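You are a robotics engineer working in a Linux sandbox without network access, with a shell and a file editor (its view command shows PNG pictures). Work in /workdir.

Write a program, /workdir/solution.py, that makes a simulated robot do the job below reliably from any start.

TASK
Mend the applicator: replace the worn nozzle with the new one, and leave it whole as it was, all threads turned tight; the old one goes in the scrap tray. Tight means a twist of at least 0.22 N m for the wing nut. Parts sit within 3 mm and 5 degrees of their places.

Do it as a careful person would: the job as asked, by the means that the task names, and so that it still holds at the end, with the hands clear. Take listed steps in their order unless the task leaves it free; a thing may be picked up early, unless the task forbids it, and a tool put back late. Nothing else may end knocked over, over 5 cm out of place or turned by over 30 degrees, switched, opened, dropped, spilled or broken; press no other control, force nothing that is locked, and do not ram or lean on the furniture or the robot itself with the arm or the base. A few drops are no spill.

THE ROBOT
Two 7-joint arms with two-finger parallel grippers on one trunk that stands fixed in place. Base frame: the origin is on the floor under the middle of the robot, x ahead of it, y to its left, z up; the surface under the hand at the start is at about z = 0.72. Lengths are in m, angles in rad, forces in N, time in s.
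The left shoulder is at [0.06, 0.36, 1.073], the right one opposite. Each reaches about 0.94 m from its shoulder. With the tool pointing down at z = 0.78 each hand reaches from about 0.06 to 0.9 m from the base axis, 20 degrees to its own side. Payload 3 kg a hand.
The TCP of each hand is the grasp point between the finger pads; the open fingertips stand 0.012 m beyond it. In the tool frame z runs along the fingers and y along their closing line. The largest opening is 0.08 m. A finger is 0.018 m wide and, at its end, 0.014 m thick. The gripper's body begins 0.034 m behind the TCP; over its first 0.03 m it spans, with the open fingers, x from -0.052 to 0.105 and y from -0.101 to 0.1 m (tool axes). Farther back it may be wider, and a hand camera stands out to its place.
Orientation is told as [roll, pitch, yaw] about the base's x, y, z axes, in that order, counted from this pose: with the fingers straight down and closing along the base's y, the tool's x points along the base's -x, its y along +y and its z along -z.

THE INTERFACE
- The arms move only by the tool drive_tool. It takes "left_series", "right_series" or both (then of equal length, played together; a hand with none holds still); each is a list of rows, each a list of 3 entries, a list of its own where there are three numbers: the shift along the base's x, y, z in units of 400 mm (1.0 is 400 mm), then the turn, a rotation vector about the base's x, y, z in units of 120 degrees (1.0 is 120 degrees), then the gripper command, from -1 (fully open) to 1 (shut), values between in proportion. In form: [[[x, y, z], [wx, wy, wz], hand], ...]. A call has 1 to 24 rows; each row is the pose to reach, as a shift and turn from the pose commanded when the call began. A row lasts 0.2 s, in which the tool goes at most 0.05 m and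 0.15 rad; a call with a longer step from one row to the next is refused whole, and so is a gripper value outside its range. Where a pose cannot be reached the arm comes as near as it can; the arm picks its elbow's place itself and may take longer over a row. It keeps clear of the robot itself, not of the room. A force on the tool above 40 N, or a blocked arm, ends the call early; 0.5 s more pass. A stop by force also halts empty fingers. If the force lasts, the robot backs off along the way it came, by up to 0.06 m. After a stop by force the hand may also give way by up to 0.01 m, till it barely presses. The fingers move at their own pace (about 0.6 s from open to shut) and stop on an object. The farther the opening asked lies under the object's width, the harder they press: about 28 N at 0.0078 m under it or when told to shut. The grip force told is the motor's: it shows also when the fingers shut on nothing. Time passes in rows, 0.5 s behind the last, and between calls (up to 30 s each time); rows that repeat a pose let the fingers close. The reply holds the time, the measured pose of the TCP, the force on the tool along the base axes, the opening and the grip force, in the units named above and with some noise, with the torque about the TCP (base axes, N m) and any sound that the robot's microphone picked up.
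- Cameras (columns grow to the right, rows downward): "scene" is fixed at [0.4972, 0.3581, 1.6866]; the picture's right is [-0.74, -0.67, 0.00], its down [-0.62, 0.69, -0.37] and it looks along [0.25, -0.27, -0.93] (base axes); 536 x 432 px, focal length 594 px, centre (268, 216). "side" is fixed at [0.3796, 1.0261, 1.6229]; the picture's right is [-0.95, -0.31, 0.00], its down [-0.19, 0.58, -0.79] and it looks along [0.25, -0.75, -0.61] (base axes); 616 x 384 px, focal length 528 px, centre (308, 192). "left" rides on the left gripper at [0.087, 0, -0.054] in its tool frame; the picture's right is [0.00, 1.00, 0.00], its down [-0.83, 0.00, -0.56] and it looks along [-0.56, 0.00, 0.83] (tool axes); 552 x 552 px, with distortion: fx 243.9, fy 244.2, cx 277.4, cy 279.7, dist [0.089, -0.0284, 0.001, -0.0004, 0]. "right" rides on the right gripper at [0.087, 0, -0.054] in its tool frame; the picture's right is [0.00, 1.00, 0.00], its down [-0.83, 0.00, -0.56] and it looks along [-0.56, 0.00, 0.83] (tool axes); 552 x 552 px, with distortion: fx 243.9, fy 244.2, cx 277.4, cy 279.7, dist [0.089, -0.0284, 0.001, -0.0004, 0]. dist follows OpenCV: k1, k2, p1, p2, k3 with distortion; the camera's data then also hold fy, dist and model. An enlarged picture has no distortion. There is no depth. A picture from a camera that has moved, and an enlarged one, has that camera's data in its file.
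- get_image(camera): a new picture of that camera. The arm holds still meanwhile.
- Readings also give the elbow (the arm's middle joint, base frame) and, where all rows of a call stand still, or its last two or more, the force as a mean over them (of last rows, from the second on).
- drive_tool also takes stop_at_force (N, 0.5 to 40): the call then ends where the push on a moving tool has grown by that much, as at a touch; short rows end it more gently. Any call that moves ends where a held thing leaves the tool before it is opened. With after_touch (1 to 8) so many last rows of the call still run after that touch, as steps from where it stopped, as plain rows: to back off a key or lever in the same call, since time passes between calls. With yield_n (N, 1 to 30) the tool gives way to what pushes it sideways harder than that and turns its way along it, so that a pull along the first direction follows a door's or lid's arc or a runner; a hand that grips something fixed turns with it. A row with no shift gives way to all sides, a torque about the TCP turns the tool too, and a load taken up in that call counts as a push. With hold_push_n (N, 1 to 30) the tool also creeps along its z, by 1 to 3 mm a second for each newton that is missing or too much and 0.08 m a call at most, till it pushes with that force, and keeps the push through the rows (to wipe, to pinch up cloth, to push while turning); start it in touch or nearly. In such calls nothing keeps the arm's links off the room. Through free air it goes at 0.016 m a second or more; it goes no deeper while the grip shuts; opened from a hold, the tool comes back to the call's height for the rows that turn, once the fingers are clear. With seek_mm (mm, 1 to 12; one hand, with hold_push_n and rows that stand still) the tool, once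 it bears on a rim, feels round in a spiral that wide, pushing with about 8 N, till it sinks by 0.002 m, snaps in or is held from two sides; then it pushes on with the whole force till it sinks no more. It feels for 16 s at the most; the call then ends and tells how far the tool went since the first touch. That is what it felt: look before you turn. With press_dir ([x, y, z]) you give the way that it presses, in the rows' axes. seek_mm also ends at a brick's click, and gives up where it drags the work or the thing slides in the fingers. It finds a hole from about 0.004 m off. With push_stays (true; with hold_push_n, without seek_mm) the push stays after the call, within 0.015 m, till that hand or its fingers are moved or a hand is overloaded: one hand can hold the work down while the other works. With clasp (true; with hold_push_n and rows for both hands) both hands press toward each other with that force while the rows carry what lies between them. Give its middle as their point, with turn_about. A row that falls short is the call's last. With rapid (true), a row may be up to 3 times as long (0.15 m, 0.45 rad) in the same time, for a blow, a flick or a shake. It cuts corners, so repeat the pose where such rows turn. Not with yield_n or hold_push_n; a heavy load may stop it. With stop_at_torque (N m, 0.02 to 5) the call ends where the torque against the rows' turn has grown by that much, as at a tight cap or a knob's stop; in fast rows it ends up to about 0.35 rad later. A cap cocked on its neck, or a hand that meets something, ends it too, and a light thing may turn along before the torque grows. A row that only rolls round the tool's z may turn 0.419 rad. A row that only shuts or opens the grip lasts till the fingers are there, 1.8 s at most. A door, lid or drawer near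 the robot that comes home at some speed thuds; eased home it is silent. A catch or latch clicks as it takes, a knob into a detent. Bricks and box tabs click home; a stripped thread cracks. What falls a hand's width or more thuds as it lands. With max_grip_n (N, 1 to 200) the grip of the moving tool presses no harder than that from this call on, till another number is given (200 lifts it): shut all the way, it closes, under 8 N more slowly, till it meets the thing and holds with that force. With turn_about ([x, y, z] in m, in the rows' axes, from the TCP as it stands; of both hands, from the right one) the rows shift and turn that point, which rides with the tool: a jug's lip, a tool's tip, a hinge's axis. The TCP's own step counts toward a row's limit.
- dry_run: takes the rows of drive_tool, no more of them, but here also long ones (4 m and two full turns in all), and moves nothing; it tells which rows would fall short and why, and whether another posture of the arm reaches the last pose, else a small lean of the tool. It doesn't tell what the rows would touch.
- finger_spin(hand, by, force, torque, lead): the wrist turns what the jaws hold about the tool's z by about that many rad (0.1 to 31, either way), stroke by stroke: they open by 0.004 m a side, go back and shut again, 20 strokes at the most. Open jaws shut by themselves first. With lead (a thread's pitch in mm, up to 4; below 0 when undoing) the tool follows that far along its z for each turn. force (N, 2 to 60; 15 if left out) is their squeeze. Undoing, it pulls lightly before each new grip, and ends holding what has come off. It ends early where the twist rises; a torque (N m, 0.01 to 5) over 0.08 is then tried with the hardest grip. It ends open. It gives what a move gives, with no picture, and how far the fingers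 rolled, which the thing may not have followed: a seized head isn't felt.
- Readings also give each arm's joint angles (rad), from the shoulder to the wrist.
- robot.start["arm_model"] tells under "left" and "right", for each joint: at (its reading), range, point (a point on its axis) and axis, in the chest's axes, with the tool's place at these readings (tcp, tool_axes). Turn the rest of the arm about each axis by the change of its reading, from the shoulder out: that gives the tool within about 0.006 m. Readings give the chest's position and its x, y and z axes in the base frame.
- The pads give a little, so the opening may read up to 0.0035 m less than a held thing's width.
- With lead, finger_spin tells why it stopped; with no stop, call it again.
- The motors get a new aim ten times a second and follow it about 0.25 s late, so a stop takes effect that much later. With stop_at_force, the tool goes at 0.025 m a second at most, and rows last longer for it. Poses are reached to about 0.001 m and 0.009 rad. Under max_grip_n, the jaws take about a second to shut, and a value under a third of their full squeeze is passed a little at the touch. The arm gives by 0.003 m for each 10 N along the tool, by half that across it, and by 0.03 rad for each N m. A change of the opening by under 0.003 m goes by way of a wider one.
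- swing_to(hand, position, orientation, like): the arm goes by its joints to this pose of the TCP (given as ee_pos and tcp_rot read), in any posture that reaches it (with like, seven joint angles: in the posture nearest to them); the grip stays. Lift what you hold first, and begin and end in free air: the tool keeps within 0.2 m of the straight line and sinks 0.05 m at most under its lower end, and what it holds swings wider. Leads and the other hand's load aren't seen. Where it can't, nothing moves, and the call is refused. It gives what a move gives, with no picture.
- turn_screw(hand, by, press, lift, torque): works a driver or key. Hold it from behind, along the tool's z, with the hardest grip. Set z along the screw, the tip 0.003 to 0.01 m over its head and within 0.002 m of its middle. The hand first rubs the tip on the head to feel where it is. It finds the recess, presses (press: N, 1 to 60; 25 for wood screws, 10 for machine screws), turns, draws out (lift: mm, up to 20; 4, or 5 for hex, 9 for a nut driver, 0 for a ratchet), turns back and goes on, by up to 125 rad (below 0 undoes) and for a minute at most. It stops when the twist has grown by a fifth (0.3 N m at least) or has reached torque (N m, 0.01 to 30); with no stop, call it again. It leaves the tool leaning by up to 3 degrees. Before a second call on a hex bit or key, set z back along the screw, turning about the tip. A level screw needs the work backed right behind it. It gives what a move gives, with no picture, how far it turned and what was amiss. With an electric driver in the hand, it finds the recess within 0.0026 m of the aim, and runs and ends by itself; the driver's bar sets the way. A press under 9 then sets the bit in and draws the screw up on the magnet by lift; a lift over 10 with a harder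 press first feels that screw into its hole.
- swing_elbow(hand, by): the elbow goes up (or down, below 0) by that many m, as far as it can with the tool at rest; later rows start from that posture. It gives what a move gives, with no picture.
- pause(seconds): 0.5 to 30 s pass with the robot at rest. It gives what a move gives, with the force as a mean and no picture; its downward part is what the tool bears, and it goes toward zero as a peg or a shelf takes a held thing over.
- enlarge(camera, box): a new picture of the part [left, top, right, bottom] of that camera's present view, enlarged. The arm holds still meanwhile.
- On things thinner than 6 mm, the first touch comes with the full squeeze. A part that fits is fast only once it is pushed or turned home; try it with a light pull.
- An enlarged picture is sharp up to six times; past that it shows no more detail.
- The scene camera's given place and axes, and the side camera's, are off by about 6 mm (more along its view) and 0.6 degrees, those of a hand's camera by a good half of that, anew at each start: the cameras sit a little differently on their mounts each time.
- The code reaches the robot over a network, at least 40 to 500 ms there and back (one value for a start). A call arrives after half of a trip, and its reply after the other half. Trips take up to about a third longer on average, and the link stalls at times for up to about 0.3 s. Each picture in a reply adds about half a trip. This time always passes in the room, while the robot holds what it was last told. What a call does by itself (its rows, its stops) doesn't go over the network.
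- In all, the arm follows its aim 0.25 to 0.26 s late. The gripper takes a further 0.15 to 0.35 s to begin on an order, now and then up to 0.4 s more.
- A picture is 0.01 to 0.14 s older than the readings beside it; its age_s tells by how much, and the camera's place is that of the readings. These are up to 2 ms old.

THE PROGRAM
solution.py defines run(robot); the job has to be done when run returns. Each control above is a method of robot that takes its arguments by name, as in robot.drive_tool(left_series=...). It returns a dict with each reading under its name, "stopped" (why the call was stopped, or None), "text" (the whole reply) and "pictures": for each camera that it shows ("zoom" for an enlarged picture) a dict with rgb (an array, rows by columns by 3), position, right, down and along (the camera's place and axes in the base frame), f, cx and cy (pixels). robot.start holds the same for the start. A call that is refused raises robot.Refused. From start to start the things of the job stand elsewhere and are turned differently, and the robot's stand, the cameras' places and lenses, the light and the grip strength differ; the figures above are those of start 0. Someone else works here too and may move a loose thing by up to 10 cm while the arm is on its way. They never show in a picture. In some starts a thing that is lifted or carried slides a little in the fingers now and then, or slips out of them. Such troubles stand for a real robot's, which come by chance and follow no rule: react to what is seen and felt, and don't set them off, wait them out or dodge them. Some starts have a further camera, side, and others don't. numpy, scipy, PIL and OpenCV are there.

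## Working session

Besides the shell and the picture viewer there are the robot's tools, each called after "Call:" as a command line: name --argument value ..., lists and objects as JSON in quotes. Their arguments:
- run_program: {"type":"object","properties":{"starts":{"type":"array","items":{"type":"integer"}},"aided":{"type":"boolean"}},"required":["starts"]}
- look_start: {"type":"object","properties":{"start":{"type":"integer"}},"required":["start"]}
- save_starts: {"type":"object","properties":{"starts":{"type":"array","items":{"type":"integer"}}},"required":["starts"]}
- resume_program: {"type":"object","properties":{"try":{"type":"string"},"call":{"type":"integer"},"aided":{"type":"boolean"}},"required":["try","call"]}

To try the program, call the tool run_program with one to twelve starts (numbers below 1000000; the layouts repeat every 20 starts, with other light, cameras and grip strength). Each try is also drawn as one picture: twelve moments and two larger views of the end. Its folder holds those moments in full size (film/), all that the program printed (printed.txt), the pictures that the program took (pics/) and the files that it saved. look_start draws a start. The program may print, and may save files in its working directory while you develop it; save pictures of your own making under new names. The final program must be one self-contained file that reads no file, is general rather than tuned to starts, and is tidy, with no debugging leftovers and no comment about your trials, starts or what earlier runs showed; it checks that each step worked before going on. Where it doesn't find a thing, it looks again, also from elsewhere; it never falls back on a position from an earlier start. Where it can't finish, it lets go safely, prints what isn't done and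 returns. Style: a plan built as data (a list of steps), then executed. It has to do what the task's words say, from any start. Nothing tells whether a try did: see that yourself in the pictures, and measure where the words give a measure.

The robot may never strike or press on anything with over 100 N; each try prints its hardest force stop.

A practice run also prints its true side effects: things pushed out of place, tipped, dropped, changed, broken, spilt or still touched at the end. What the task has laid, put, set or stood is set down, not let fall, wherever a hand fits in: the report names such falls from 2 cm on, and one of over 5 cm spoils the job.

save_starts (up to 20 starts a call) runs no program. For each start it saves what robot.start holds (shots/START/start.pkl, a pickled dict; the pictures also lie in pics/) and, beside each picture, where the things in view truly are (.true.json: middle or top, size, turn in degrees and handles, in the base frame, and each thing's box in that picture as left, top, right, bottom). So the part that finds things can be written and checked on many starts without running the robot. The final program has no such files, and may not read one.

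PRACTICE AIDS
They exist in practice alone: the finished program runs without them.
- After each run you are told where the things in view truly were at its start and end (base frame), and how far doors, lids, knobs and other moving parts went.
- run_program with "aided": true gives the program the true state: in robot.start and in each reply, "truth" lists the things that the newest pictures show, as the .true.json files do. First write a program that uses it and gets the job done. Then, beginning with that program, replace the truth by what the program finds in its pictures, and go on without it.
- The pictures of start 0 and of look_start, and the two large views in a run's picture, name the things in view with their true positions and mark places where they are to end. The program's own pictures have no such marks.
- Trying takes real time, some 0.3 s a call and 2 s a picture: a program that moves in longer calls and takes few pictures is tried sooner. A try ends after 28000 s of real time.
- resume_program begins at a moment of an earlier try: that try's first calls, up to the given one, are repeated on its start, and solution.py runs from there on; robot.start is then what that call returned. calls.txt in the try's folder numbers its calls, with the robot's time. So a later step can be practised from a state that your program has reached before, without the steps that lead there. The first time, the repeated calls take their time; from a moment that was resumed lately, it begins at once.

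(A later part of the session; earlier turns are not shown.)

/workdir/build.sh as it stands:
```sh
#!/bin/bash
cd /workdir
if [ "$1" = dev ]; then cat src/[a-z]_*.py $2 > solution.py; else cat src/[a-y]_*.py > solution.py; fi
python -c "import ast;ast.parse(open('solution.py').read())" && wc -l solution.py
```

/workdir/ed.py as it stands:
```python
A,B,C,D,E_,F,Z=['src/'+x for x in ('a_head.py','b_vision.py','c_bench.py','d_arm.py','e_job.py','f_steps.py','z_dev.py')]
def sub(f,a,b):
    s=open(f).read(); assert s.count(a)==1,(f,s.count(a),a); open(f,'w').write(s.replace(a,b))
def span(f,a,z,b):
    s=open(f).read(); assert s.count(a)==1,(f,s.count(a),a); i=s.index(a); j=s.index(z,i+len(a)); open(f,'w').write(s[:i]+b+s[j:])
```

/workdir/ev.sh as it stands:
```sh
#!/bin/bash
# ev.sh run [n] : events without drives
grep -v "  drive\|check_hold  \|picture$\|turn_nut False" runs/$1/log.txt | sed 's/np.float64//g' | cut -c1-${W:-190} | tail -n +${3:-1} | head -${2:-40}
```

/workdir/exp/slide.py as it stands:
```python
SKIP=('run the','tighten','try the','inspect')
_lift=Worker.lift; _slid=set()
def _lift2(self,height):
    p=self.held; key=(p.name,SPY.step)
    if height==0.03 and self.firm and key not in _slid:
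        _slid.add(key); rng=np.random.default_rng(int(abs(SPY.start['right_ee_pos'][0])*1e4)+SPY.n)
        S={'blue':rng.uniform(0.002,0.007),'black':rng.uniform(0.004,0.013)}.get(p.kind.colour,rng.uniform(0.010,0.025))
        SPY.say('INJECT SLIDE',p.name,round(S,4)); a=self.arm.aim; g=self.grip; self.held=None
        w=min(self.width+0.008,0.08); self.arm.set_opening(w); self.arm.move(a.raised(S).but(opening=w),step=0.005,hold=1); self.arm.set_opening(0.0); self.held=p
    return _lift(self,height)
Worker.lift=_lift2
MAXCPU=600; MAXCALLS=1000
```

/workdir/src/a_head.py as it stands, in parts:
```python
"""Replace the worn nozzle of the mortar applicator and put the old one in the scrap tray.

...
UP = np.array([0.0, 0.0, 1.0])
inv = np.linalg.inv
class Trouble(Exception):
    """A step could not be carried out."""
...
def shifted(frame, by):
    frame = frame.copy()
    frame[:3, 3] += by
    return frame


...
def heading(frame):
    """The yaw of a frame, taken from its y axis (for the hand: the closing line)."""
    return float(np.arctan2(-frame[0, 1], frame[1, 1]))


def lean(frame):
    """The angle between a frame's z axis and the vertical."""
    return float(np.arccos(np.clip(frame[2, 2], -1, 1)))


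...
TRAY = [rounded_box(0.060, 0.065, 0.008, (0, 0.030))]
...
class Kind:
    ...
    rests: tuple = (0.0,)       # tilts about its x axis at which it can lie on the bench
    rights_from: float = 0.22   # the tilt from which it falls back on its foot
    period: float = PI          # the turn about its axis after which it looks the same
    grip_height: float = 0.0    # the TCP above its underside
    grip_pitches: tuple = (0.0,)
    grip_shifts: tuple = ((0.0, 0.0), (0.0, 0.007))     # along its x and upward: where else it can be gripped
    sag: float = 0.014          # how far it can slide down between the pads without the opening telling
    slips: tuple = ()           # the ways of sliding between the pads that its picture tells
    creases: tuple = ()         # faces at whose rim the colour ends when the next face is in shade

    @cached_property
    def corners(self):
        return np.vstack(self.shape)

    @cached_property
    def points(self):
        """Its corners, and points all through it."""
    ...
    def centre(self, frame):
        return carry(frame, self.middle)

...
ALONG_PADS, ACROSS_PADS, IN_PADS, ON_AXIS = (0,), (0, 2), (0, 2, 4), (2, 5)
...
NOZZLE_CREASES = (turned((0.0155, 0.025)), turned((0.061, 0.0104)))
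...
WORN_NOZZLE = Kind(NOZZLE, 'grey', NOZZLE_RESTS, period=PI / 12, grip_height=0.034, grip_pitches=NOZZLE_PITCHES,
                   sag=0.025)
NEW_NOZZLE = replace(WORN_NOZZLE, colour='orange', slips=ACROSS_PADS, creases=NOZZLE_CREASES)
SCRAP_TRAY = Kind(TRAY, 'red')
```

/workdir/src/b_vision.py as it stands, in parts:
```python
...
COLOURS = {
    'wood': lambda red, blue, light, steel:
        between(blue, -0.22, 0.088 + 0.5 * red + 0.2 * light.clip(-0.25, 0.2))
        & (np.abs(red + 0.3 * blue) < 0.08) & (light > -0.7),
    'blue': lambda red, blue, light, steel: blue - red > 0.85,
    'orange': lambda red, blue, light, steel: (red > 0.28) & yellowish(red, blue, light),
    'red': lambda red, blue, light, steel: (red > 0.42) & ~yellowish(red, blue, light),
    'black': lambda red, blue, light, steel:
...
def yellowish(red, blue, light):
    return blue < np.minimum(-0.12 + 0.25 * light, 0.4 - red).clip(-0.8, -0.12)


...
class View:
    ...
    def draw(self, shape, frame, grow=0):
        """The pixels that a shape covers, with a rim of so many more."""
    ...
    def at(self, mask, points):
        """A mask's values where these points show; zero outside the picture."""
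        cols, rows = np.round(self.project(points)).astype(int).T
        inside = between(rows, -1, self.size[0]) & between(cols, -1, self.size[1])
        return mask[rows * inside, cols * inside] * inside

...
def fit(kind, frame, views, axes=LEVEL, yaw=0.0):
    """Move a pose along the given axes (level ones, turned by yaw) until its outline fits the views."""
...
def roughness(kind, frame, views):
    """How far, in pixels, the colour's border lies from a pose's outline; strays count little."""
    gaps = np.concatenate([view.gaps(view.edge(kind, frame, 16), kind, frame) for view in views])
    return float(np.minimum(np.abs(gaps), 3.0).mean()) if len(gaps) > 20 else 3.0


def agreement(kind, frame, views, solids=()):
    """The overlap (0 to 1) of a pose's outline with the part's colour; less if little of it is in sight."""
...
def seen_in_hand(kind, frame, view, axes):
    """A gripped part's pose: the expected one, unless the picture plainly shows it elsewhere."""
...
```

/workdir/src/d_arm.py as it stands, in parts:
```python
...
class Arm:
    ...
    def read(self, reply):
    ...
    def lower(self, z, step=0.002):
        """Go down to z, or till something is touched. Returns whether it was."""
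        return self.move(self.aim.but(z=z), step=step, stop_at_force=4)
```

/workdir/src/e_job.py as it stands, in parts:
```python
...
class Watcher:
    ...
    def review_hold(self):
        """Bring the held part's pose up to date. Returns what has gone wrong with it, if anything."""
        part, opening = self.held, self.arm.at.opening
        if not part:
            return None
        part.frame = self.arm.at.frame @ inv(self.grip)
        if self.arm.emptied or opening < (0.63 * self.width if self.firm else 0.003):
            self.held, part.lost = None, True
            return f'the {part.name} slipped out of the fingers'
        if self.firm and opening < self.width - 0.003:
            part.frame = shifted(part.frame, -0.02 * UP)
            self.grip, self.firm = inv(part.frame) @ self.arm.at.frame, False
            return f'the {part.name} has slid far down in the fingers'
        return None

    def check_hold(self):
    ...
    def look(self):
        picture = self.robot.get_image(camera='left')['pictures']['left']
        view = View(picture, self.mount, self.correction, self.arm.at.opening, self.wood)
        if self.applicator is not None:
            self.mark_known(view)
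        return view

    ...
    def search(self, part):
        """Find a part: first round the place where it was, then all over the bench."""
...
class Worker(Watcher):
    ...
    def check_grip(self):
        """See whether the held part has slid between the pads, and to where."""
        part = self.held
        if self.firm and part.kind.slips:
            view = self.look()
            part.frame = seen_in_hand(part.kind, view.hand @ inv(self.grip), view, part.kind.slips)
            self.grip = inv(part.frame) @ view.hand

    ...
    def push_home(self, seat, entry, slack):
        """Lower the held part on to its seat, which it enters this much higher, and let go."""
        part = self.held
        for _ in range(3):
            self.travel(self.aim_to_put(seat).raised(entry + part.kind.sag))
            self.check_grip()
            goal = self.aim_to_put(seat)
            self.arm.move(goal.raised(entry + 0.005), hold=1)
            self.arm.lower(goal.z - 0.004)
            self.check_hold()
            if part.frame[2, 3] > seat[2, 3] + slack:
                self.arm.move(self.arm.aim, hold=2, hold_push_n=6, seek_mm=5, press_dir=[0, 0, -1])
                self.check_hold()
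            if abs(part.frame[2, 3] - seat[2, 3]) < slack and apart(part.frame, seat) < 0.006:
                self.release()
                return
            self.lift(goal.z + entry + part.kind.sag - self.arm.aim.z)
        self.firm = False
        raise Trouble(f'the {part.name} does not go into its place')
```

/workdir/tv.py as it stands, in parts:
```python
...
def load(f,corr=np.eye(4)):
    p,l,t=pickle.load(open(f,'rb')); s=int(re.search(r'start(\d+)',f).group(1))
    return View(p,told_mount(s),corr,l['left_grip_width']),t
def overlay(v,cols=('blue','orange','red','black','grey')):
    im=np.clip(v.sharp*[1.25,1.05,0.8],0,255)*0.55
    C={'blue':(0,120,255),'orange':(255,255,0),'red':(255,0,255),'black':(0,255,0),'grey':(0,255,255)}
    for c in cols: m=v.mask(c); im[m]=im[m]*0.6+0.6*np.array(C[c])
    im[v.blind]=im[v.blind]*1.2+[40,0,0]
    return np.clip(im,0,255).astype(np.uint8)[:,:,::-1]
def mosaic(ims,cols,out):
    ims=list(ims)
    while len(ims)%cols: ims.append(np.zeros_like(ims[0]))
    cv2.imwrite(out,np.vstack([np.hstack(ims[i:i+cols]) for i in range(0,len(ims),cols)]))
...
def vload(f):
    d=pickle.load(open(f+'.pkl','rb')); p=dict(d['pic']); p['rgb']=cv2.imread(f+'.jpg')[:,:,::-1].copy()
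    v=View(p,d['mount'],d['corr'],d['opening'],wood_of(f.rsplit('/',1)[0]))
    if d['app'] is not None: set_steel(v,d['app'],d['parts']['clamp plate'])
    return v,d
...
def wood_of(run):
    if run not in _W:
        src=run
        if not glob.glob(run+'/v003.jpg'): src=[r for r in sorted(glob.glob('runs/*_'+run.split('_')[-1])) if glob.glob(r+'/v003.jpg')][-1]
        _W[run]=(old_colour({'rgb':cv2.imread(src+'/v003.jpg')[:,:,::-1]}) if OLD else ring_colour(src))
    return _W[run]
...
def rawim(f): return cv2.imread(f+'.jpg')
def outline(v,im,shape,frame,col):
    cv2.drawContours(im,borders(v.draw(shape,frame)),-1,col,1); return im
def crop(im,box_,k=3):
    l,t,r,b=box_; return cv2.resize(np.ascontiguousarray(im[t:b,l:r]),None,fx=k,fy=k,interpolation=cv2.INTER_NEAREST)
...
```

```bash
cd /workdir && for r in runs/042_*; do echo "## $r"; grep -h "INJECT\|check_grip\|MOVED\|seek_mm" $r/log.txt | sed -e 's/ at \[[^]]*\]//' -e 's/true yaw [^ ]*//' -e 's/yaw [^ ]* //' | cut -c1-120 | grep -A1 "INJECT\|MOVED\|seek" | grep -v "^--" ; python - $r <<'EOF'
import sys,re
m=0
for l in open(sys.argv[1]+'/log.txt'):
    x=re.search(r' F \[([^]]*)\]',l)
    if x:
        f=sum(float(v)**2 for v in x.group(1).split(','))**.5
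        if f>m: m=f; w=l[:60]
print('max force',round(m,1),w)
EOF
done
```

```text
## runs/042_start200
[141 334s] INJECT SLIDE clamp plate 0.0041
[145 342s] MOVED worn nozzle [0.735 0.25  0.803] -> [0.734 0.25  0.812] -90.0 0
[146 344s] MOVED clamp plate [0.735 0.25  0.802] -> [0.735 0.25  0.794] -90.0 0
[146 344s] MOVED worn nozzle [0.734 0.25  0.812] -> [0.734 0.25  0.804] -90.0 0
[177 408s] check_grip  clamp plate lean 0.2 | err [-0.5  0.8  0.5]  tilt 0  inhand [ -0.   -0.  -14.3] 
[186 425s] INJECT SLIDE worn nozzle 0.0136
[197 443s] check_grip  worn nozzle lean 0.3 | err [ 0.1  0.3 13.9]  tilt 0  inhand [  0.   -0.  -32.9] 
[208 459s] INJECT SLIDE new nozzle 0.0197
[216 473s] check_grip  new nozzle lean 0.2 | err [-0.9  0.3  0.2]  tilt 0  inhand [ -0.3   0.1 -52.4] 
[227 491s] INJECT SLIDE clamp plate 0.0028
[235 506s] check_grip  clamp plate lean 0.3 | err [-0.5  0.8  0.6]  tilt 0  inhand [  0.5   0.  -16.5] 
[288 625s] INJECT SLIDE left nut 0.0109
[296 639s] check_grip  left nut lean 0.3 | err [-0.3  1.6  0.4]  tilt 0  inhand [  0.1   0.  -29.6] 
[319 678s] INJECT SLIDE right nut 0.0111
[327 694s] check_grip  right nut lean 0.1 | err [ 0.6  2.2 -0.5]  tilt 1  inhand [  0.7   0.  -30.5] 
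max force 13.7 [89 201s]   drive 3  [0.7345, 0.1927, 0.8202] [-0.003, 0.0, 
## runs/042_start201
[141 331s] INJECT SLIDE clamp plate 0.0051
[149 346s] check_grip  clamp plate lean 0.3 | err [-1.2  2.   2.5]  tilt 0  inhand [ -0.1   0.  -17.1] 
[158 363s] INJECT SLIDE worn nozzle 0.0136
[169 383s] check_grip  worn nozzle lean 0.2 | err [-0.7 -0.3 13.6]  tilt 1  inhand [ -0.   -0.  -34.4] 
[180 399s] INJECT SLIDE new nozzle 0.024
[216 480s] check_grip  new nozzle lean 0.2 | err [-0.4  0.4  0.1]  tilt 0  inhand [  0.   -0.  -33.9] 
[227 497s] INJECT SLIDE clamp plate 0.0057
[235 511s] check_grip  clamp plate lean 0.1 | err [-0.5  1.6  1.7]  tilt 0  inhand [ -0.2  -0.  -17.9] 
[247 532s] INJECT SLIDE left nut 0.0121
[255 546s] check_grip  left nut lean 0.3 | err [0.3 0.3 0.8]  tilt 1  inhand [ -0.1  -0.  -30.5] 
[300 634s] INJECT SLIDE right nut 0.0104
[308 648s] check_grip  right nut lean 0.0 | err [ 0.4 -0.5  0.6]  tilt 1  inhand [ -0.    0.  -27.7] 
max force 11.4 [47 98s]   drive 3  [0.7351, 0.3049, 0.8215] [0.003, 0.004, 
## runs/042_start202
[141 308s] INJECT SLIDE clamp plate 0.0055
[149 321s] check_grip  clamp plate lean 0.2 | err [0.8 0.4 0.8]  tilt 1  inhand [  0.9   0.  -18.3] 
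[158 336s] INJECT SLIDE worn nozzle 0.0237
[169 354s] check_grip  worn nozzle lean 0.2 | err [ 0.3  0.1 23.8]  tilt 1  inhand [ -0.   -0.  -33.4] 
[180 368s] INJECT SLIDE new nozzle 0.0147
[188 380s] check_grip  new nozzle lean 0.2 | err [0.  0.9 2.2]  tilt 0  inhand [ -2.8   0.  -46.9] 
[199 394s] INJECT SLIDE clamp plate 0.0041
[207 407s] check_grip  clamp plate lean 1.0 | err [1.2 0.6 0.6]  tilt 1  inhand [  2.   0. -17.] 
[210 420s]   drive 3 {'hold_push_n': 6, 'seek_mm': 5, 'press_dir': [0, 0, -1]} [0.7346, 0.2531, 0.8056] [-0.002, 0.007, 
[219 433s] INJECT SLIDE left nut 0.0115
[227 448s] check_grip  left nut lean 0.1 | err [ 0.4  1.1 -0. ]  tilt 1  inhand [  1.4  -0.  -31. ] 
[250 482s] INJECT SLIDE right nut 0.0087
[258 495s] check_grip  right nut lean 0.1 | err [ 0.1 -0.6  0.4]  tilt 0  inhand [ -1.1  -0.  -28.3] 
max force 11.0 [119 267s]   drive 3  [0.7351, 0.1951, 0.8257] [0.0, -0.002,
## runs/042_start206
[142 318s] INJECT SLIDE clamp plate 0.0051
[150 333s] check_grip  clamp plate lean 0.9 | err [-0.4  0.  -0. ]  tilt 0  inhand [  1.7   0.  -19.4] 
[159 351s] INJECT SLIDE worn nozzle 0.0183
[170 369s] check_grip  worn nozzle lean 0.2 | err [-1.3  0.4 17.8]  tilt 0  inhand [-13.3   0.  -32.1] 
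[181 386s] INJECT SLIDE new nozzle 0.0245
[217 463s] check_grip  new nozzle lean 0.1 | err [-1.   0.4  0.9]  tilt 0  inhand [ -0.    0.  -33.9] 
[228 478s] INJECT SLIDE clamp plate 0.0053
[236 493s] check_grip  clamp plate lean 1.0 | err [-1.   0.2  0.3]  tilt 0  inhand [  0.9  -0.  -19.8] 
[240 510s]   drive 3 {'hold_push_n': 6, 'seek_mm': 5, 'press_dir': [0, 0, -1]} [0.7342, 0.15, 0.8076] [0.005, 0.012, -1.
[250 526s] INJECT SLIDE left nut 0.0094
[258 538s] check_grip  left nut lean 0.4 | err [ 0.9  0.8 -0.2]  tilt 1  inhand [  0.1  -0.  -27.4] 
[299 622s] INJECT SLIDE right nut 0.0093
[308 638s] check_grip  right nut lean 0.2 | err [0.4 0.8 0.3]  tilt 0  inhand [  1.  -0. -28.] 
max force 9.8 [44 85s]   drive 3  [0.7348, 0.2056, 0.8213] [-0.003, 0.002,
## runs/042_start208
[141 320s] INJECT SLIDE clamp plate 0.0047
[170 384s] INJECT SLIDE worn nozzle 0.0202
[181 403s] check_grip  worn nozzle lean 0.1 | err [-0.1  0.5 20.8]  tilt 0  inhand [-17.   -0.  -29.4] 
[193 423s] INJECT SLIDE new nozzle 0.0144
[202 439s] check_grip  new nozzle lean 0.1 | err [ 0.5 -0.1  0.5]  tilt 0  inhand [ 13.2  -0.  -48.3] 
[235 504s] INJECT SLIDE clamp plate 0.0066
[273 584s] INJECT SLIDE clamp plate 0.0054
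[281 598s] check_grip  clamp plate lean 0.2 | err [0.6 0.5 1.3]  tilt 180  inhand [ -2.1  -0.  -17.7] 
[295 620s] INJECT SLIDE left nut 0.0063
[303 634s] check_grip  left nut lean 0.2 | err [ 0.5 -0.5 -0.2]  tilt 0  inhand [ -0.    0.  -25.6] 
[306 641s]   drive 3 {'hold_push_n': 6, 'seek_mm': 5, 'press_dir': [0, 0, -1]} [0.7347, 0.2561, 0.8339] [0.0, -0.005, 1.
[342 718s] INJECT SLIDE right nut 0.008
[351 734s] check_grip  right nut lean 0.2 | err [ 0.7 -0.   0.7]  tilt 0  inhand [  0.    0.  -27.8] 
max force 9.7 [315 660s]   drive 3  [0.7352, 0.2562, 0.8258] [0.002, -0.00
## runs/042_start211
[142 325s] INJECT SLIDE clamp plate 0.0064
[150 341s] check_grip  clamp plate lean 0.4 | err [1.  0.5 1.4]  tilt 0  inhand [ -2.   -0.  -19.4] 
[159 358s] INJECT SLIDE worn nozzle 0.0173
[170 374s] check_grip  worn nozzle lean 0.1 | err [-0.4 -0.4 17.1]  tilt 0  inhand [ -0.   -0.  -33.6] 
[182 394s] INJECT SLIDE new nozzle 0.01
[191 410s] check_grip  new nozzle lean 0.3 | err [  4.1  -2.7 -13.9]  tilt 0  inhand [ 11.9  -0.1 -57. ] 
[194 416s] MOVED new nozzle [0.733 0.152 0.814] -> [0.735 0.15  0.803] 24.0 0
[202 427s] INJECT SLIDE clamp plate 0.0043
[211 442s] check_grip  clamp plate lean 0.3 | err [0.5 0.2 1.1]  tilt 0  inhand [ -1.8  -0.  -17.6] 
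[215 454s]   drive 3 {'hold_push_n': 6, 'seek_mm': 5, 'press_dir': [0, 0, -1]} [0.7343, 0.1475, 0.8063] [0.0, -0.002, -1
[224 466s] INJECT SLIDE left nut 0.0074
[232 480s] check_grip  left nut lean 0.2 | err [-0.6 -0.9 -0. ]  tilt 0  inhand [  0.   -0.  -26.2] 
[251 513s] INJECT SLIDE right nut 0.0096
[260 529s] check_grip  right nut lean 0.1 | err [-0.5  0.6 -0.6]  tilt 0  inhand [  0.   -0.  -28.7] 
max force 10.5 [68 156s]   drive 3  [0.7352, 0.2055, 0.8261] [0.0, 0.0, 1.4
```

```bash
cd /workdir && cat > t27.py <<'EOF'
exec(open('tv.py').read())
v,d=vload('runs/042_start211/v191'); k=NEW_NOZZLE; fr=v.hand@inv(d['grip'])
c=[np.array(t['centre']) for t in d['truth'] if t['name']=='new nozzle'][0]; tr=shifted(fr,c-k.centre(fr)); got=seen_in_hand(k,fr,v,k.slips)
for n,f in (('expected',fr),('true',tr),('got',got),('fit true',fit(k,tr,[v],k.slips,heading(v.hand)))): print(n,np.round((k.centre(f)-c)*1000,1),round(roughness(k,f,[v]),2),round(agreement(k,f,[v]),2))
im=rawim('runs/042_start211/v191'); ov=overlay(v,('orange',)).copy()
for f,col in ((fr,(255,255,255)),(tr,(0,255,0)),(got,(0,0,255))): outline(v,ov,k.shape,f,col)
b=(150,230,410,490)
mosaic([crop(im,b,2),crop(ov,b,2),cv2.resize(rawim('runs/042_start208/v281'),(520,520)),cv2.resize(rawim('runs/042_start206/v236'),(520,520))],2,'view/a.png')
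EOF
python t27.py; ./ev.sh 042_start208 400 | grep -A22 "INJECT SLIDE clamp plate 0.0066" | cut -c1-150
```

```text
expected [ 1.   0.3 10.1] 2.75 0.58
true [0. 0. 0.] 2.17 0.79
got [  3.9  -2.6 -13.2] 1.81 0.85
fit true [ 1.5 -1.5 -2.6] 1.6 0.83
[235 504s] INJECT SLIDE clamp plate 0.0066
[239 511s] take TROUBLE a move was stopped (stopped in row 9 (left hand): the held thing left the tool; the commanded pose is now the measured one)
[241 515s] ===== put the clamp plate aside
[250 533s] sightings clamp plate 0.6s [(0.94, [0.672, 0.02, 0.726], 0), (0.92, [0.672, 0.02, 0.726], 0), (0.91, [0.672, 0.02, 0.726], 0), (0.28, [0.67
[258 549s] sightings clamp plate 0.8s [(0.96, [0.672, 0.02, 0.726], 0), (0.94, [0.672, 0.02, 0.726], 0), (0.92, [0.672, 0.02, 0.726], 0), (0.33, [0.63
[258 549s] examine True clamp plate at [0.672  0.0196 0.7262] yaw -89.8 lean 0.0 | err [ 1.  -0.4  0.2] true yaw -90.0 tilt 180   
[258 549s] search  clamp plate at [0.672  0.0196 0.7262] yaw -89.8 lean 0.0 | err [ 1.  -0.4  0.2] true yaw -90.0 tilt 180   
[258 549s] ===== fit the new nozzle
[266 566s] sightings new nozzle 4.1s [(0.97, [0.736, 0.2, 0.804], 0), (0.97, [0.736, 0.2, 0.804], 0), (0.97, [0.736, 0.2, 0.804], 0), (0.97, [0.736, 0
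[266 566s] examine True new nozzle at [0.7355 0.2002 0.8035] yaw 150.0 lean 0.0 | err [0.5 0.2 0.5] true yaw 78.0 tilt 0   
[266 566s] best_move clamp plate 0.0s cost 2.9/0.1 w 0.052 [0.672 0.02  0.734] [-90.0, -0.0, -0.0] -> [0.736 0.2   0.802] [-90.0, 0.0, 0.0] tilt 0
[269 578s] confirm True clamp plate at [0.6721 0.0188 0.7262] yaw -89.8 lean 0.0 | err [ 1.1 -1.2  0.2] true yaw -90.0 tilt 180 agree 0.98  
[273 584s] INJECT SLIDE clamp plate 0.0054
[277 591s] take  clamp plate at [0.6726 0.0191 0.7622] yaw -90.1 lean 0.0 | err [ 0.6 -1.9  5.2] true yaw -90.0 tilt 180  inhand [  0.    0.  -13.6] 
[277 591s] best_move clamp plate 0.0s cost 2.7/0.0 w 0.052 [0.673 0.019 0.77 ] [-90.0, 0.0, 0.0] -> [0.736 0.2   0.802] [-90.0, 0.0, 0.0] tilt 0
[281 598s] check_grip  clamp plate at [0.7366 0.2025 0.8503] yaw -89.6 lean 0.2 | err [0.6 0.5 1.3] true yaw -90.0 tilt 180  inhand [ -2.1  -0.  -17.7
[285 607s] release  clamp plate at [0.7356 0.2006 0.7956] yaw -89.7 lean 0.2 | err [-0.4  0.6  1.6] true yaw -90.0 tilt 180   
[287 609s] confirm True clamp plate at [0.7363 0.199  0.7942] yaw -89.5 lean 0.0 | err [ 0.3 -1.   0.2] true yaw -90.0 tilt 180 agree 0.95  
[287 609s] ===== start the left nut on its stud
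[287 609s] best_move left nut 0.0s cost 1.5/1.0 w 0.018 [0.631 0.21  0.739] [-21.0, 0.0, 0.0] -> [0.735 0.255 0.827] [-91.0, 0.0, 0.0] tilt 0
[289 613s] confirm True left nut at [0.6261 0.221  0.733 ] yaw -21.4 lean 0.0 | err [ 0.1 -0.  -0. ] true yaw -22.0 tilt 0 agree 0.95  
[289 613s] best_move left nut 0.0s cost 0.5/0.0 w 0.018 [0.626 0.221 0.739] [-21.0, 0.0, 0.0] -> [0.735 0.255 0.827] [-91.0, 0.0, 0.0] tilt 0
[291 615s] confirm True left nut at [0.6264 0.2213 0.733 ] yaw -21.7 lean 0.0 | err [ 0.4  0.3 -0. ] true yaw -22.0 tilt 0 agree 0.95  
```

View /workdir/view/a.png

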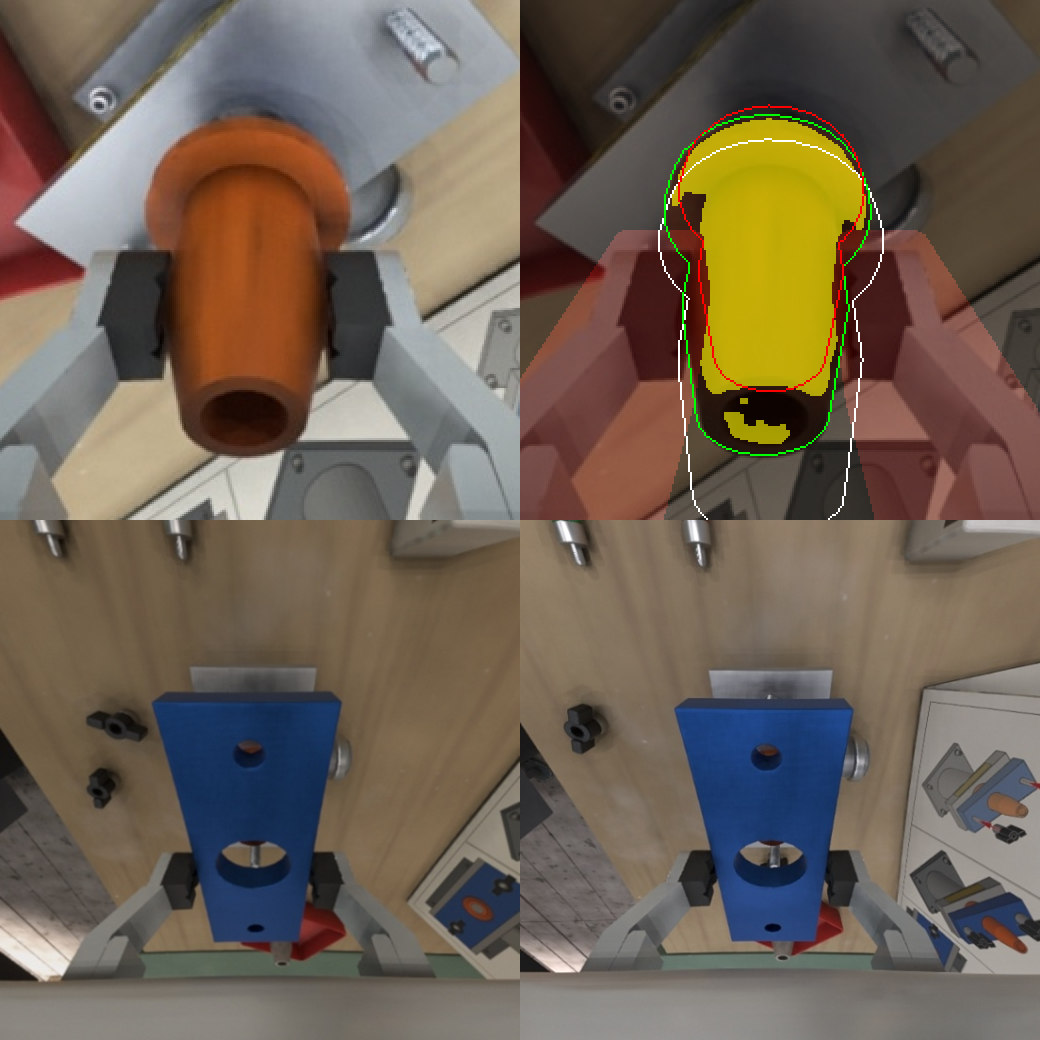

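```bash
cd /workdir && cat > t28.py <<'EOF'
exec(open('tv.py').read())
from collections import defaultdict
R=defaultdict(list); k=NEW_NOZZLE; base=COLOURS['orange']
runs=[r for r in sorted(glob.glob('runs/03[014]_start*')+glob.glob('runs/042_*')) if glob.glob(r+'/v003.jpg')]
for run in runs[int(sys.argv[1])::2]:
    for f in sorted(glob.glob(run+'/v*.pkl')):
        d=pickle.load(open(f,'rb'))
        if d['held']!='new nozzle' or not d['truth']: continue
        v,d=vload(f[:-4]); fr=v.hand@inv(d['grip'])
        T=[t for t in d['truth'] if t['name']==d['held']]
        if lean(fr)>0.1 or not T or T[0]['tilt']>4: continue
        c=np.array(T[0]['centre']); tray=v.draw(TRAY,d['parts']['scrap tray'],grow=8)
        out=[]
        for rule,kind in ((base,k),(lambda r,b,l,s:(r>0.28)&(yellowish(r,b,l)|~tray),k),(lambda r,b,l,s:(r>0.28)&(yellowish(r,b,l)|~tray),replace(k,creases=())),(lambda r,b,l,s:(r>0.28)&(yellowish(r,b,l)|(l<-0.3)),k)):
            COLOURS['orange']=rule; v.masks={}
            out.append([np.linalg.norm(k.centre(seen_in_hand(kind,shifted(fr,UP*up),v,k.slips))-c)*1000 for up in ((0,) if '042' in run else (0,0.005,0.012))])
        for i,o in enumerate(np.array(out).T): R['real' if '042' in run else str(i)].append(o)
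pickle.dump(dict(R),open(f'/tmp/r{sys.argv[1]}.pkl','wb'))
EOF
(OMP_NUM_THREADS=1 timeout 550 python t28.py 0 & OMP_NUM_THREADS=1 timeout 550 python t28.py 1; wait); python - <<'EOF'
import pickle,numpy as np
a,b=[pickle.load(open(f'/tmp/r{i}.pkl','rb')) for i in (0,1)]
for key in sorted(a):
    r=np.array(a[key]+b.get(key,[])); print(key,len(r),'median',np.round(np.median(r,0),1),'max',np.round(r.max(0),1),'n>3',(r>3).sum(0))
EOF
```

```text
0 24 median [1.3 0.9 1.  0.9] max [7.  2.6 7.1 2.5] n>3 [1 0 1 0]
1 24 median [2.3 1.4 1.3 1.4] max [14.4  4.3  7.1  4.2] n>3 [9 2 4 2]
2 24 median [2.4 1.3 1.3 1.4] max [20.6  7.   7.1  4.2] n>3 [9 3 4 2]
real 6 median [1.1 1.  1.  1. ] max [14.1  1.3  1.3  1.3] n>3 [1 0 0 0]
```

```bash
cd /workdir && python - <<'EOF'
from ed import *
sub(B,"""    'red': lambda""","""    'shaded orange': lambda red, blue, light, steel: (red > 0.28) & (yellowish(red, blue, light) | (light < -0.3)),
    'red': lambda""")
sub(A,"""    creases: tuple = () ""","""    held_colour: str = ''       # its colour in the hand's shade, if that is another
    creases: tuple = () """)
sub(A,"""NEW_NOZZLE = replace(WORN_NOZZLE, colour='orange', slips=ACROSS_PADS, creases=NOZZLE_CREASES)""",
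"""NEW_NOZZLE = replace(WORN_NOZZLE, colour='orange', held_colour='shaded orange', slips=ACROSS_PADS,
                     creases=NOZZLE_CREASES)""")
sub(E_,"""            view = self.look()
            part.frame = seen_in_hand(part.kind, view.hand @ inv(self.grip), view, part.kind.slips)
""","""            view, kind = self.look(), replace(part.kind, colour=part.kind.held_colour or part.kind.colour)
            part.frame = seen_in_hand(kind, view.hand @ inv(self.grip), view, kind.slips)
""")
sub(E_,"self.arm.lower(goal.z - 0.004)","self.arm.lower(goal.z - slack - 0.002)")
EOF
awk 'length>120' src/[a-y]*.py; sed -n '/def set_down/,$p' src/e_job.py; grep -h "release\|lower\|'stop_at_force': 4" runs/034_start4[0-9]/log.txt | grep -c "stop_at_force"; grep -h "'stop_at_force': 4" runs/034_*/log.txt runs/042_*/log.txt | grep -v "stopped in" | cut -c1-120 | head
```

```text
    def set_down(self, place):
        """Put the held part down at this pose, let go and look at it."""
        part = self.held
        slack = part.kind.sag if self.firm else 0.022
        self.travel(self.aim_to_put(place).raised(slack + 0.013))
        self.check_grip()
        goal = self.aim_to_put(place @ pose(yaw=self.firm * (self.arm.aim.yaw - self.aim_to_put(place).yaw)))
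        self.arm.move(goal.raised(slack + 0.004))
        touched = self.arm.lower(goal.z - slack if self.firm else self.level)
        self.check_hold()
        if not touched or self.arm.at.z > goal.z + slack + 0.001:
            self.bumps.append(goal.frame)
            self.firm = False
            raise Trouble(f'the {part.name} found no footing where it was to stand')
        self.release()
        self.reserved.pop(part, None)
        part.frame = part.kind.settled(part.frame, part.kind.bottom(place))
        self.back_off()
        if not (self.firm and self.confirm(part, [self.look()])) and not self.examine(part, part.frame):
            self.search(part)

    def push_home(self, seat, entry, slack):
        """Lower the held part on to its seat, which it enters this much higher, and let go."""
        part = self.held
        for _ in range(3):
            self.travel(self.aim_to_put(seat).raised(entry + part.kind.sag))
            self.check_grip()
            goal = self.aim_to_put(seat)
            self.arm.move(goal.raised(entry + 0.005), hold=1)
            self.arm.lower(goal.z - slack - 0.002)
            self.check_hold()
            if part.frame[2, 3] > seat[2, 3] + slack:
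                self.arm.move(self.arm.aim, hold=2, hold_push_n=6, seek_mm=5, press_dir=[0, 0, -1])
                self.check_hold()
            if abs(part.frame[2, 3] - seat[2, 3]) < slack and apart(part.frame, seat) < 0.006:
                self.release()
                return
            self.lift(goal.z + entry + part.kind.sag - self.arm.aim.z)
        self.firm = False
        raise Trouble(f'the {part.name} does not go into its place')
68
[200 422s]   drive 14 {'stop_at_force': 4} [0.734, 0.1988, 0.8249] [0.002, -0.007, -1.572] F [1.6, 0.0, -2.8] T 0.12 w 0
[197 435s]   drive 14 {'stop_at_force': 4} [0.7346, 0.2001, 0.8246] [-0.004, 0.009, -1.576] F [0.5, -0.4, -2.2] T -0.01 
[199 426s]   drive 14 {'stop_at_force': 4} [0.7344, 0.1973, 0.8254] [0.0, 0.016, -1.572] F [-0.2, 1.0, -1.8] T 0.01 w 0.
[199 470s]   drive 14 {'stop_at_force': 4} [0.7347, 0.1999, 0.8252] [-0.002, 0.021, -1.571] F [0.2, -0.1, -1.6] T 0.02 w
[225 491s]   drive 14 {'stop_at_force': 4} [0.7345, 0.1991, 0.8253] [0.002, 0.002, -1.574] F [-0.2, -0.1, -2.0] T 0.0 w 
[201 479s]   drive 14 {'stop_at_force': 4} [0.7355, 0.2013, 0.8246] [0.002, -0.004, -1.576] F [0.0, 0.2, -1.9] T 0.0 w 0
[200 439s]   drive 14 {'stop_at_force': 4} [0.7349, 0.1517, 0.827] [0.003, 0.021, -1.576] F [-0.1, -0.6, -1.9] T 0.0 w 0
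[162 422s]   drive 13 {'stop_at_force': 4} [0.7096, 0.0196, 0.7462] [0.002, 0.213, 0.787] F [0.7, -0.3, -0.8] T 0.02 w 0
[253 610s]   drive 14 {'stop_at_force': 4} [0.7354, 0.2004, 0.8252] [-0.002, 0.017, -1.572] F [-0.8, -1.3, -1.8] T 0.0 w
[200 470s]   drive 14 {'stop_at_force': 4} [0.7356, 0.1487, 0.8244] [0.0, 0.001, -1.574] F [-0.5, 0.1, -1.9] T -0.01 w 0
```

```bash
cd /workdir && python - <<'EOF'
from ed import *
sub(E_,"""            part.frame = shifted(part.frame, -0.02 * UP)
            self.grip, self.firm = inv(part.frame) @ self.arm.at.frame, False
            return f'the {part.name} has slid far down in the fingers'
        return None
""",'''            self.doubt_grip(0.02)
            return f'the {part.name} has slid far down in the fingers'
        return None

    def doubt_grip(self, sag):
        """From now on the held part's pose in the hand is unsure; take it to hang lower by sag."""
        self.held.frame = shifted(self.held.frame, -sag * UP)
        self.grip, self.firm = inv(self.held.frame) @ self.arm.at.frame, False
''')
sub(E_,"""            self.firm = False
            raise Trouble(f'the {part.name} found no footing""","""            self.doubt_grip(0.02 if touched else 0.0)
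            raise Trouble(f'the {part.name} found no footing""")
EOF
sed -i "s/rng.uniform(0.010,0.025))/rng.uniform(0.004,0.028))/; s/'blue':rng.uniform(0.002,0.007)/'blue':rng.uniform(0.001,0.004)/" exp/slide.py; ./build.sh dev exp/slide.py
```

```text
1981 solution.py
```

Call:
run_program --starts '[203,207,210,211,213,215,216,219]' --aided true

```text
start 203: the program ran to its end; ended at 799 s after 332 calls; force stops 0; side effects: none; picture: runs/043_start203/film.png
truly, at the start (base frame, m): new nozzle middle [0.599, 0.075, 0.75], turned -39.0 degrees; clamp plate middle [0.735, 0.2, 0.794], turned -90.0 degrees; wing nut middle [0.735, 0.256, 0.813], turned -90.0 degrees; wing nut middle [0.735, 0.144, 0.813], turned -90.0 degrees; worn nozzle middle [0.735, 0.2, 0.803], turned -90.0 degrees; scrap top [0.738, -0.128, 0.724], turned -78.0 degrees; green plug middle [0.621, 0.345, 0.727], turned 1.0 degrees; blue plug middle [0.657, 0.405, 0.727], turned 1.0 degrees; red plug middle [0.693, 0.345, 0.727], turned 1.0 degrees; scrap tray middle [0.738, -0.128, 0.735], turned -78.0 degrees; white plug middle [0.729, 0.405, 0.727], turned 1.0 degrees
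truly, at the end (base frame, m): new nozzle middle [0.736, 0.199, 0.803], turned -55.0 degrees; clamp plate middle [0.736, 0.2, 0.794], turned -90.0 degrees; wing nut middle [0.735, 0.256, 0.819], turned 90.0 degrees; wing nut middle [0.735, 0.144, 0.819], turned 83.0 degrees; worn nozzle middle [0.729, -0.121, 0.754], turned -92.0 degrees; scrap top [0.738, -0.128, 0.724], turned -78.0 degrees; green plug middle [0.621, 0.345, 0.727], turned 1.0 degrees; blue plug middle [0.657, 0.405, 0.727], turned 1.0 degrees; red plug middle [0.693, 0.345, 0.727], turned 1.0 degrees; white plug middle [0.729, 0.405, 0.727], turned 1.0 degrees
put the worn nozzle in the scrap tray: the worn nozzle slipped out of the fingers
fit the new nozzle: the new nozzle has slid far down in the fingers

start 207: the program ran to its end; ended at 605 s after 314 calls; force stops 0; side effects: none; picture: runs/043_start207/film.png
truly, at the start (base frame, m): new nozzle middle [0.609, 0.202, 0.75], turned 147.0 degrees; clamp plate middle [0.735, 0.15, 0.794], turned -90.0 degrees; wing nut middle [0.735, 0.206, 0.813], turned -90.0 degrees; wing nut middle [0.735, 0.094, 0.813], turned -90.0 degrees; worn nozzle middle [0.735, 0.15, 0.803], turned -90.0 degrees; scrap top [0.707, -0.003, 0.724], turned 63.0 degrees; green plug middle [0.621, 0.295, 0.727], turned 1.0 degrees; blue plug middle [0.657, 0.355, 0.727], turned 1.0 degrees; red plug middle [0.693, 0.295, 0.727], turned 1.0 degrees; white plug middle [0.729, 0.355, 0.727], turned 1.0 degrees; scrap tray middle [0.707, -0.003, 0.735], turned 63.0 degrees
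truly, at the end (base frame, m): new nozzle middle [0.735, 0.149, 0.803], turned 112.0 degrees; clamp plate middle [0.736, 0.15, 0.794], turned -90.0 degrees; wing nut middle [0.735, 0.206, 0.819], turned 82.0 degrees; wing nut middle [0.735, 0.094, 0.819], turned 79.0 degrees; worn nozzle middle [0.709, -0.003, 0.754], turned -105.0 degrees; scrap top [0.707, -0.003, 0.724], turned 63.0 degrees; green plug middle [0.621, 0.295, 0.727], turned 1.0 degrees; blue plug middle [0.657, 0.355, 0.727], turned 1.0 degrees; red plug middle [0.693, 0.295, 0.727], turned 1.0 degrees; white plug middle [0.729, 0.355, 0.727], turned 1.0 degrees
fit the new nozzle: the new nozzle has slid far down in the fingers

start 210: the program ran to its end; ended at 800 s after 343 calls; force stops 0; side effects: none; picture: runs/043_start210/film.png
truly, at the start (base frame, m): new nozzle middle [0.77, 0.322, 0.75], turned -6.0 degrees; clamp plate middle [0.735, 0.2, 0.794], turned -90.0 degrees; wing nut middle [0.735, 0.256, 0.813], turned -90.0 degrees; wing nut middle [0.735, 0.144, 0.813], turned -90.0 degrees; worn nozzle middle [0.735, 0.2, 0.803], turned -90.0 degrees; scrap top [0.752, -0.095, 0.724], turned -83.0 degrees; green plug middle [0.621, 0.345, 0.727], turned 1.0 degrees; blue plug middle [0.657, 0.405, 0.727], turned 1.0 degrees; scrap tray middle [0.752, -0.095, 0.735], turned -83.0 degrees; red plug middle [0.693, 0.345, 0.727], turned 1.0 degrees; white plug middle [0.729, 0.405, 0.727], turned 1.0 degrees
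truly, at the end (base frame, m): new nozzle middle [0.735, 0.2, 0.803], turned 124.0 degrees; clamp plate middle [0.735, 0.199, 0.794], turned -91.0 degrees; wing nut middle [0.735, 0.256, 0.819], turned 91.0 degrees; wing nut middle [0.735, 0.144, 0.819], turned -103.0 degrees; worn nozzle middle [0.742, -0.09, 0.754], turned -90.0 degrees; scrap top [0.752, -0.095, 0.724], turned -83.0 degrees; green plug middle [0.621, 0.345, 0.727], turned 1.0 degrees; blue plug middle [0.657, 0.405, 0.727], turned 1.0 degrees; red plug middle [0.693, 0.345, 0.727], turned 1.0 degrees; white plug middle [0.729, 0.405, 0.727], turned 1.0 degrees

start 211: the program ran to its end; ended at 951 s after 458 calls; force stops 0; side effects: none; picture: runs/043_start211/film.png
truly, at the start (base frame, m): new nozzle middle [0.821, 0.103, 0.75], turned -131.0 degrees; clamp plate middle [0.735, 0.15, 0.794], turned -90.0 degrees; wing nut middle [0.735, 0.206, 0.813], turned -90.0 degrees; wing nut middle [0.735, 0.094, 0.813], turned -90.0 degrees; worn nozzle middle [0.735, 0.15, 0.803], turned -90.0 degrees; scrap top [0.663, 0.023, 0.724], turned 62.0 degrees; green plug middle [0.621, 0.295, 0.727], turned 1.0 degrees; blue plug middle [0.657, 0.355, 0.727], turned 1.0 degrees; scrap tray middle [0.663, 0.023, 0.735], turned 62.0 degrees; red plug middle [0.693, 0.295, 0.727], turned 1.0 degrees; white plug middle [0.729, 0.355, 0.727], turned 1.0 degrees
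truly, at the end (base frame, m): new nozzle middle [0.735, 0.15, 0.803], turned 13.0 degrees; clamp plate middle [0.736, 0.151, 0.794], turned -90.0 degrees; wing nut middle [0.735, 0.206, 0.819], turned 89.0 degrees; wing nut middle [0.735, 0.094, 0.819], turned 80.0 degrees; worn nozzle middle [0.649, 0.012, 0.754], turned -36.0 degrees; scrap top [0.663, 0.023, 0.724], turned 62.0 degrees; green plug middle [0.621, 0.295, 0.727], turned 1.0 degrees; blue plug middle [0.657, 0.355, 0.727], turned 1.0 degrees; red plug middle [0.693, 0.295, 0.727], turned 1.0 degrees; white plug middle [0.729, 0.355, 0.727], turned 1.0 degrees; scrap tray middle [0.663, 0.023, 0.735], turned 62.0 degrees
put the clamp plate aside: the clamp plate slipped out of the fingers
fit the new nozzle: the new nozzle has slid far down in the fingers
fit the clamp plate: a move was stopped (stopped in row 11 (left hand): the held thing left the tool; the commanded pose is now the measured one)
the clamp plate slipped out of the fingers

start 213: the program ran to its end; ended at 980 s after 440 calls; force stops 0; side effects: none; picture: runs/043_start213/film.png
truly, at the start (base frame, m): new nozzle middle [0.863, 0.159, 0.75], turned -174.0 degrees; clamp plate middle [0.735, 0.15, 0.794], turned -90.0 degrees; wing nut middle [0.735, 0.206, 0.813], turned -90.0 degrees; wing nut middle [0.735, 0.094, 0.813], turned -90.0 degrees; worn nozzle middle [0.735, 0.15, 0.803], turned -90.0 degrees; scrap top [0.67, -0.078, 0.724], turned -10.0 degrees; green plug middle [0.621, 0.295, 0.727], turned 1.0 degrees; blue plug middle [0.657, 0.355, 0.727], turned 1.0 degrees; scrap tray middle [0.67, -0.078, 0.735], turned -10.0 degrees; red plug middle [0.693, 0.295, 0.727], turned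 1.0 degrees; white plug middle [0.729, 0.355, 0.727], turned 1.0 degrees
truly, at the end (base frame, m): new nozzle middle [0.736, 0.15, 0.803], turned -101.0 degrees; clamp plate middle [0.735, 0.149, 0.794], turned -90.0 degrees; wing nut middle [0.735, 0.206, 0.819], turned 83.0 degrees; wing nut middle [0.735, 0.094, 0.819], turned 73.0 degrees; worn nozzle middle [0.671, -0.077, 0.754], turned -75.0 degrees; scrap top [0.671, -0.079, 0.724], turned -10.0 degrees; green plug middle [0.621, 0.295, 0.727], turned 1.0 degrees; blue plug middle [0.657, 0.355, 0.727], turned 1.0 degrees; red plug middle [0.693, 0.295, 0.727], turned 1.0 degrees; white plug middle [0.729, 0.355, 0.727], turned 1.0 degrees
fit the new nozzle: a move was stopped (stopped in row 5 (left hand): the held thing left the tool; the commanded pose is now the measured one)
the new nozzle slipped out of the fingers

start 215: the program ran to its end; ended at 587 s after 282 calls; force stops 0; side effects: none; picture: runs/043_start215/film.png
truly, at the start (base frame, m): new nozzle middle [0.668, 0.155, 0.75], turned 8.0 degrees; clamp plate middle [0.735, 0.15, 0.794], turned -90.0 degrees; wing nut middle [0.735, 0.206, 0.813], turned -90.0 degrees; wing nut middle [0.735, 0.094, 0.813], turned -90.0 degrees; worn nozzle middle [0.735, 0.15, 0.803], turned -90.0 degrees; scrap top [0.677, -0.004, 0.724], turned 116.0 degrees; scrap tray middle [0.677, -0.004, 0.735], turned 116.0 degrees; green plug middle [0.621, 0.295, 0.727], turned 1.0 degrees; blue plug middle [0.657, 0.355, 0.727], turned 1.0 degrees; red plug middle [0.693, 0.295, 0.727], turned 1.0 degrees; white plug middle [0.729, 0.355, 0.727], turned 1.0 degrees
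truly, at the end (base frame, m): new nozzle middle [0.735, 0.15, 0.803], turned -34.0 degrees; clamp plate middle [0.735, 0.15, 0.794], turned -90.0 degrees; wing nut middle [0.735, 0.206, 0.819], turned 84.0 degrees; wing nut middle [0.735, 0.094, 0.819], turned 75.0 degrees; worn nozzle middle [0.679, -0.005, 0.754], turned -105.0 degrees; scrap top [0.677, -0.004, 0.724], turned 116.0 degrees; blue plug middle [0.657, 0.355, 0.727], turned 1.0 degrees; red plug middle [0.693, 0.295, 0.727], turned 1.0 degrees; white plug middle [0.729, 0.355, 0.727], turned 1.0 degrees

start 216: the program ran to its end; ended at 694 s after 351 calls; force stops 0; side effects: none; picture: runs/043_start216/film.png
truly, at the start (base frame, m): new nozzle middle [0.792, -0.026, 0.75], turned -123.0 degrees; clamp plate middle [0.735, 0.2, 0.794], turned -90.0 degrees; wing nut middle [0.735, 0.256, 0.813], turned -90.0 degrees; wing nut middle [0.735, 0.144, 0.813], turned -90.0 degrees; worn nozzle middle [0.735, 0.2, 0.803], turned -90.0 degrees; scrap top [0.64, -0.127, 0.724], turned -78.0 degrees; green plug middle [0.621, 0.345, 0.727], turned 1.0 degrees; scrap tray middle [0.64, -0.127, 0.735], turned -78.0 degrees; blue plug middle [0.657, 0.405, 0.727], turned 1.0 degrees; red plug middle [0.693, 0.345, 0.727], turned 1.0 degrees
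truly, at the end (base frame, m): new nozzle middle [0.735, 0.2, 0.803], turned -143.0 degrees; clamp plate middle [0.735, 0.2, 0.794], turned -90.0 degrees; wing nut middle [0.735, 0.256, 0.819], turned 81.0 degrees; wing nut middle [0.735, 0.144, 0.819], turned 84.0 degrees; worn nozzle middle [0.641, -0.128, 0.754], turned -90.0 degrees; scrap top [0.64, -0.127, 0.724], turned -78.0 degrees; green plug middle [0.621, 0.345, 0.727], turned 1.0 degrees; blue plug middle [0.657, 0.405, 0.727], turned 1.0 degrees; red plug middle [0.693, 0.345, 0.727], turned 1.0 degrees; white plug middle [0.729, 0.405, 0.727], turned 1.0 degrees
fit the new nozzle: a move was stopped (stopped in row 11 (left hand): the held thing left the tool; the commanded pose is now the measured one)
the new nozzle slipped out of the fingers

start 219: the program ran to its end; ended at 649 s after 331 calls; force stops 0; side effects: none; picture: runs/043_start219/film.png
truly, at the start (base frame, m): new nozzle middle [0.638, 0.048, 0.75], turned -44.0 degrees; clamp plate middle [0.735, 0.2, 0.794], turned -90.0 degrees; wing nut middle [0.735, 0.256, 0.813], turned -90.0 degrees; wing nut middle [0.735, 0.144, 0.813], turned -90.0 degrees; worn nozzle middle [0.735, 0.2, 0.803], turned -90.0 degrees; scrap top [0.674, -0.118, 0.724], turned 69.0 degrees; green plug middle [0.621, 0.345, 0.727], turned 1.0 degrees; blue plug middle [0.657, 0.405, 0.727], turned 1.0 degrees; red plug middle [0.693, 0.345, 0.727], turned 1.0 degrees; white plug middle [0.729, 0.405, 0.727], turned 1.0 degrees; scrap tray middle [0.674, -0.118, 0.735], turned 69.0 degrees
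truly, at the end (base frame, m): new nozzle middle [0.735, 0.2, 0.803], turned -61.0 degrees; clamp plate middle [0.735, 0.199, 0.794], turned -90.0 degrees; wing nut middle [0.735, 0.256, 0.819], turned 84.0 degrees; wing nut middle [0.735, 0.144, 0.819], turned 80.0 degrees; worn nozzle middle [0.665, -0.11, 0.754], turned -105.0 degrees; scrap top [0.674, -0.118, 0.724], turned 69.0 degrees; white plug middle [0.729, 0.405, 0.727], turned 1.0 degrees
```

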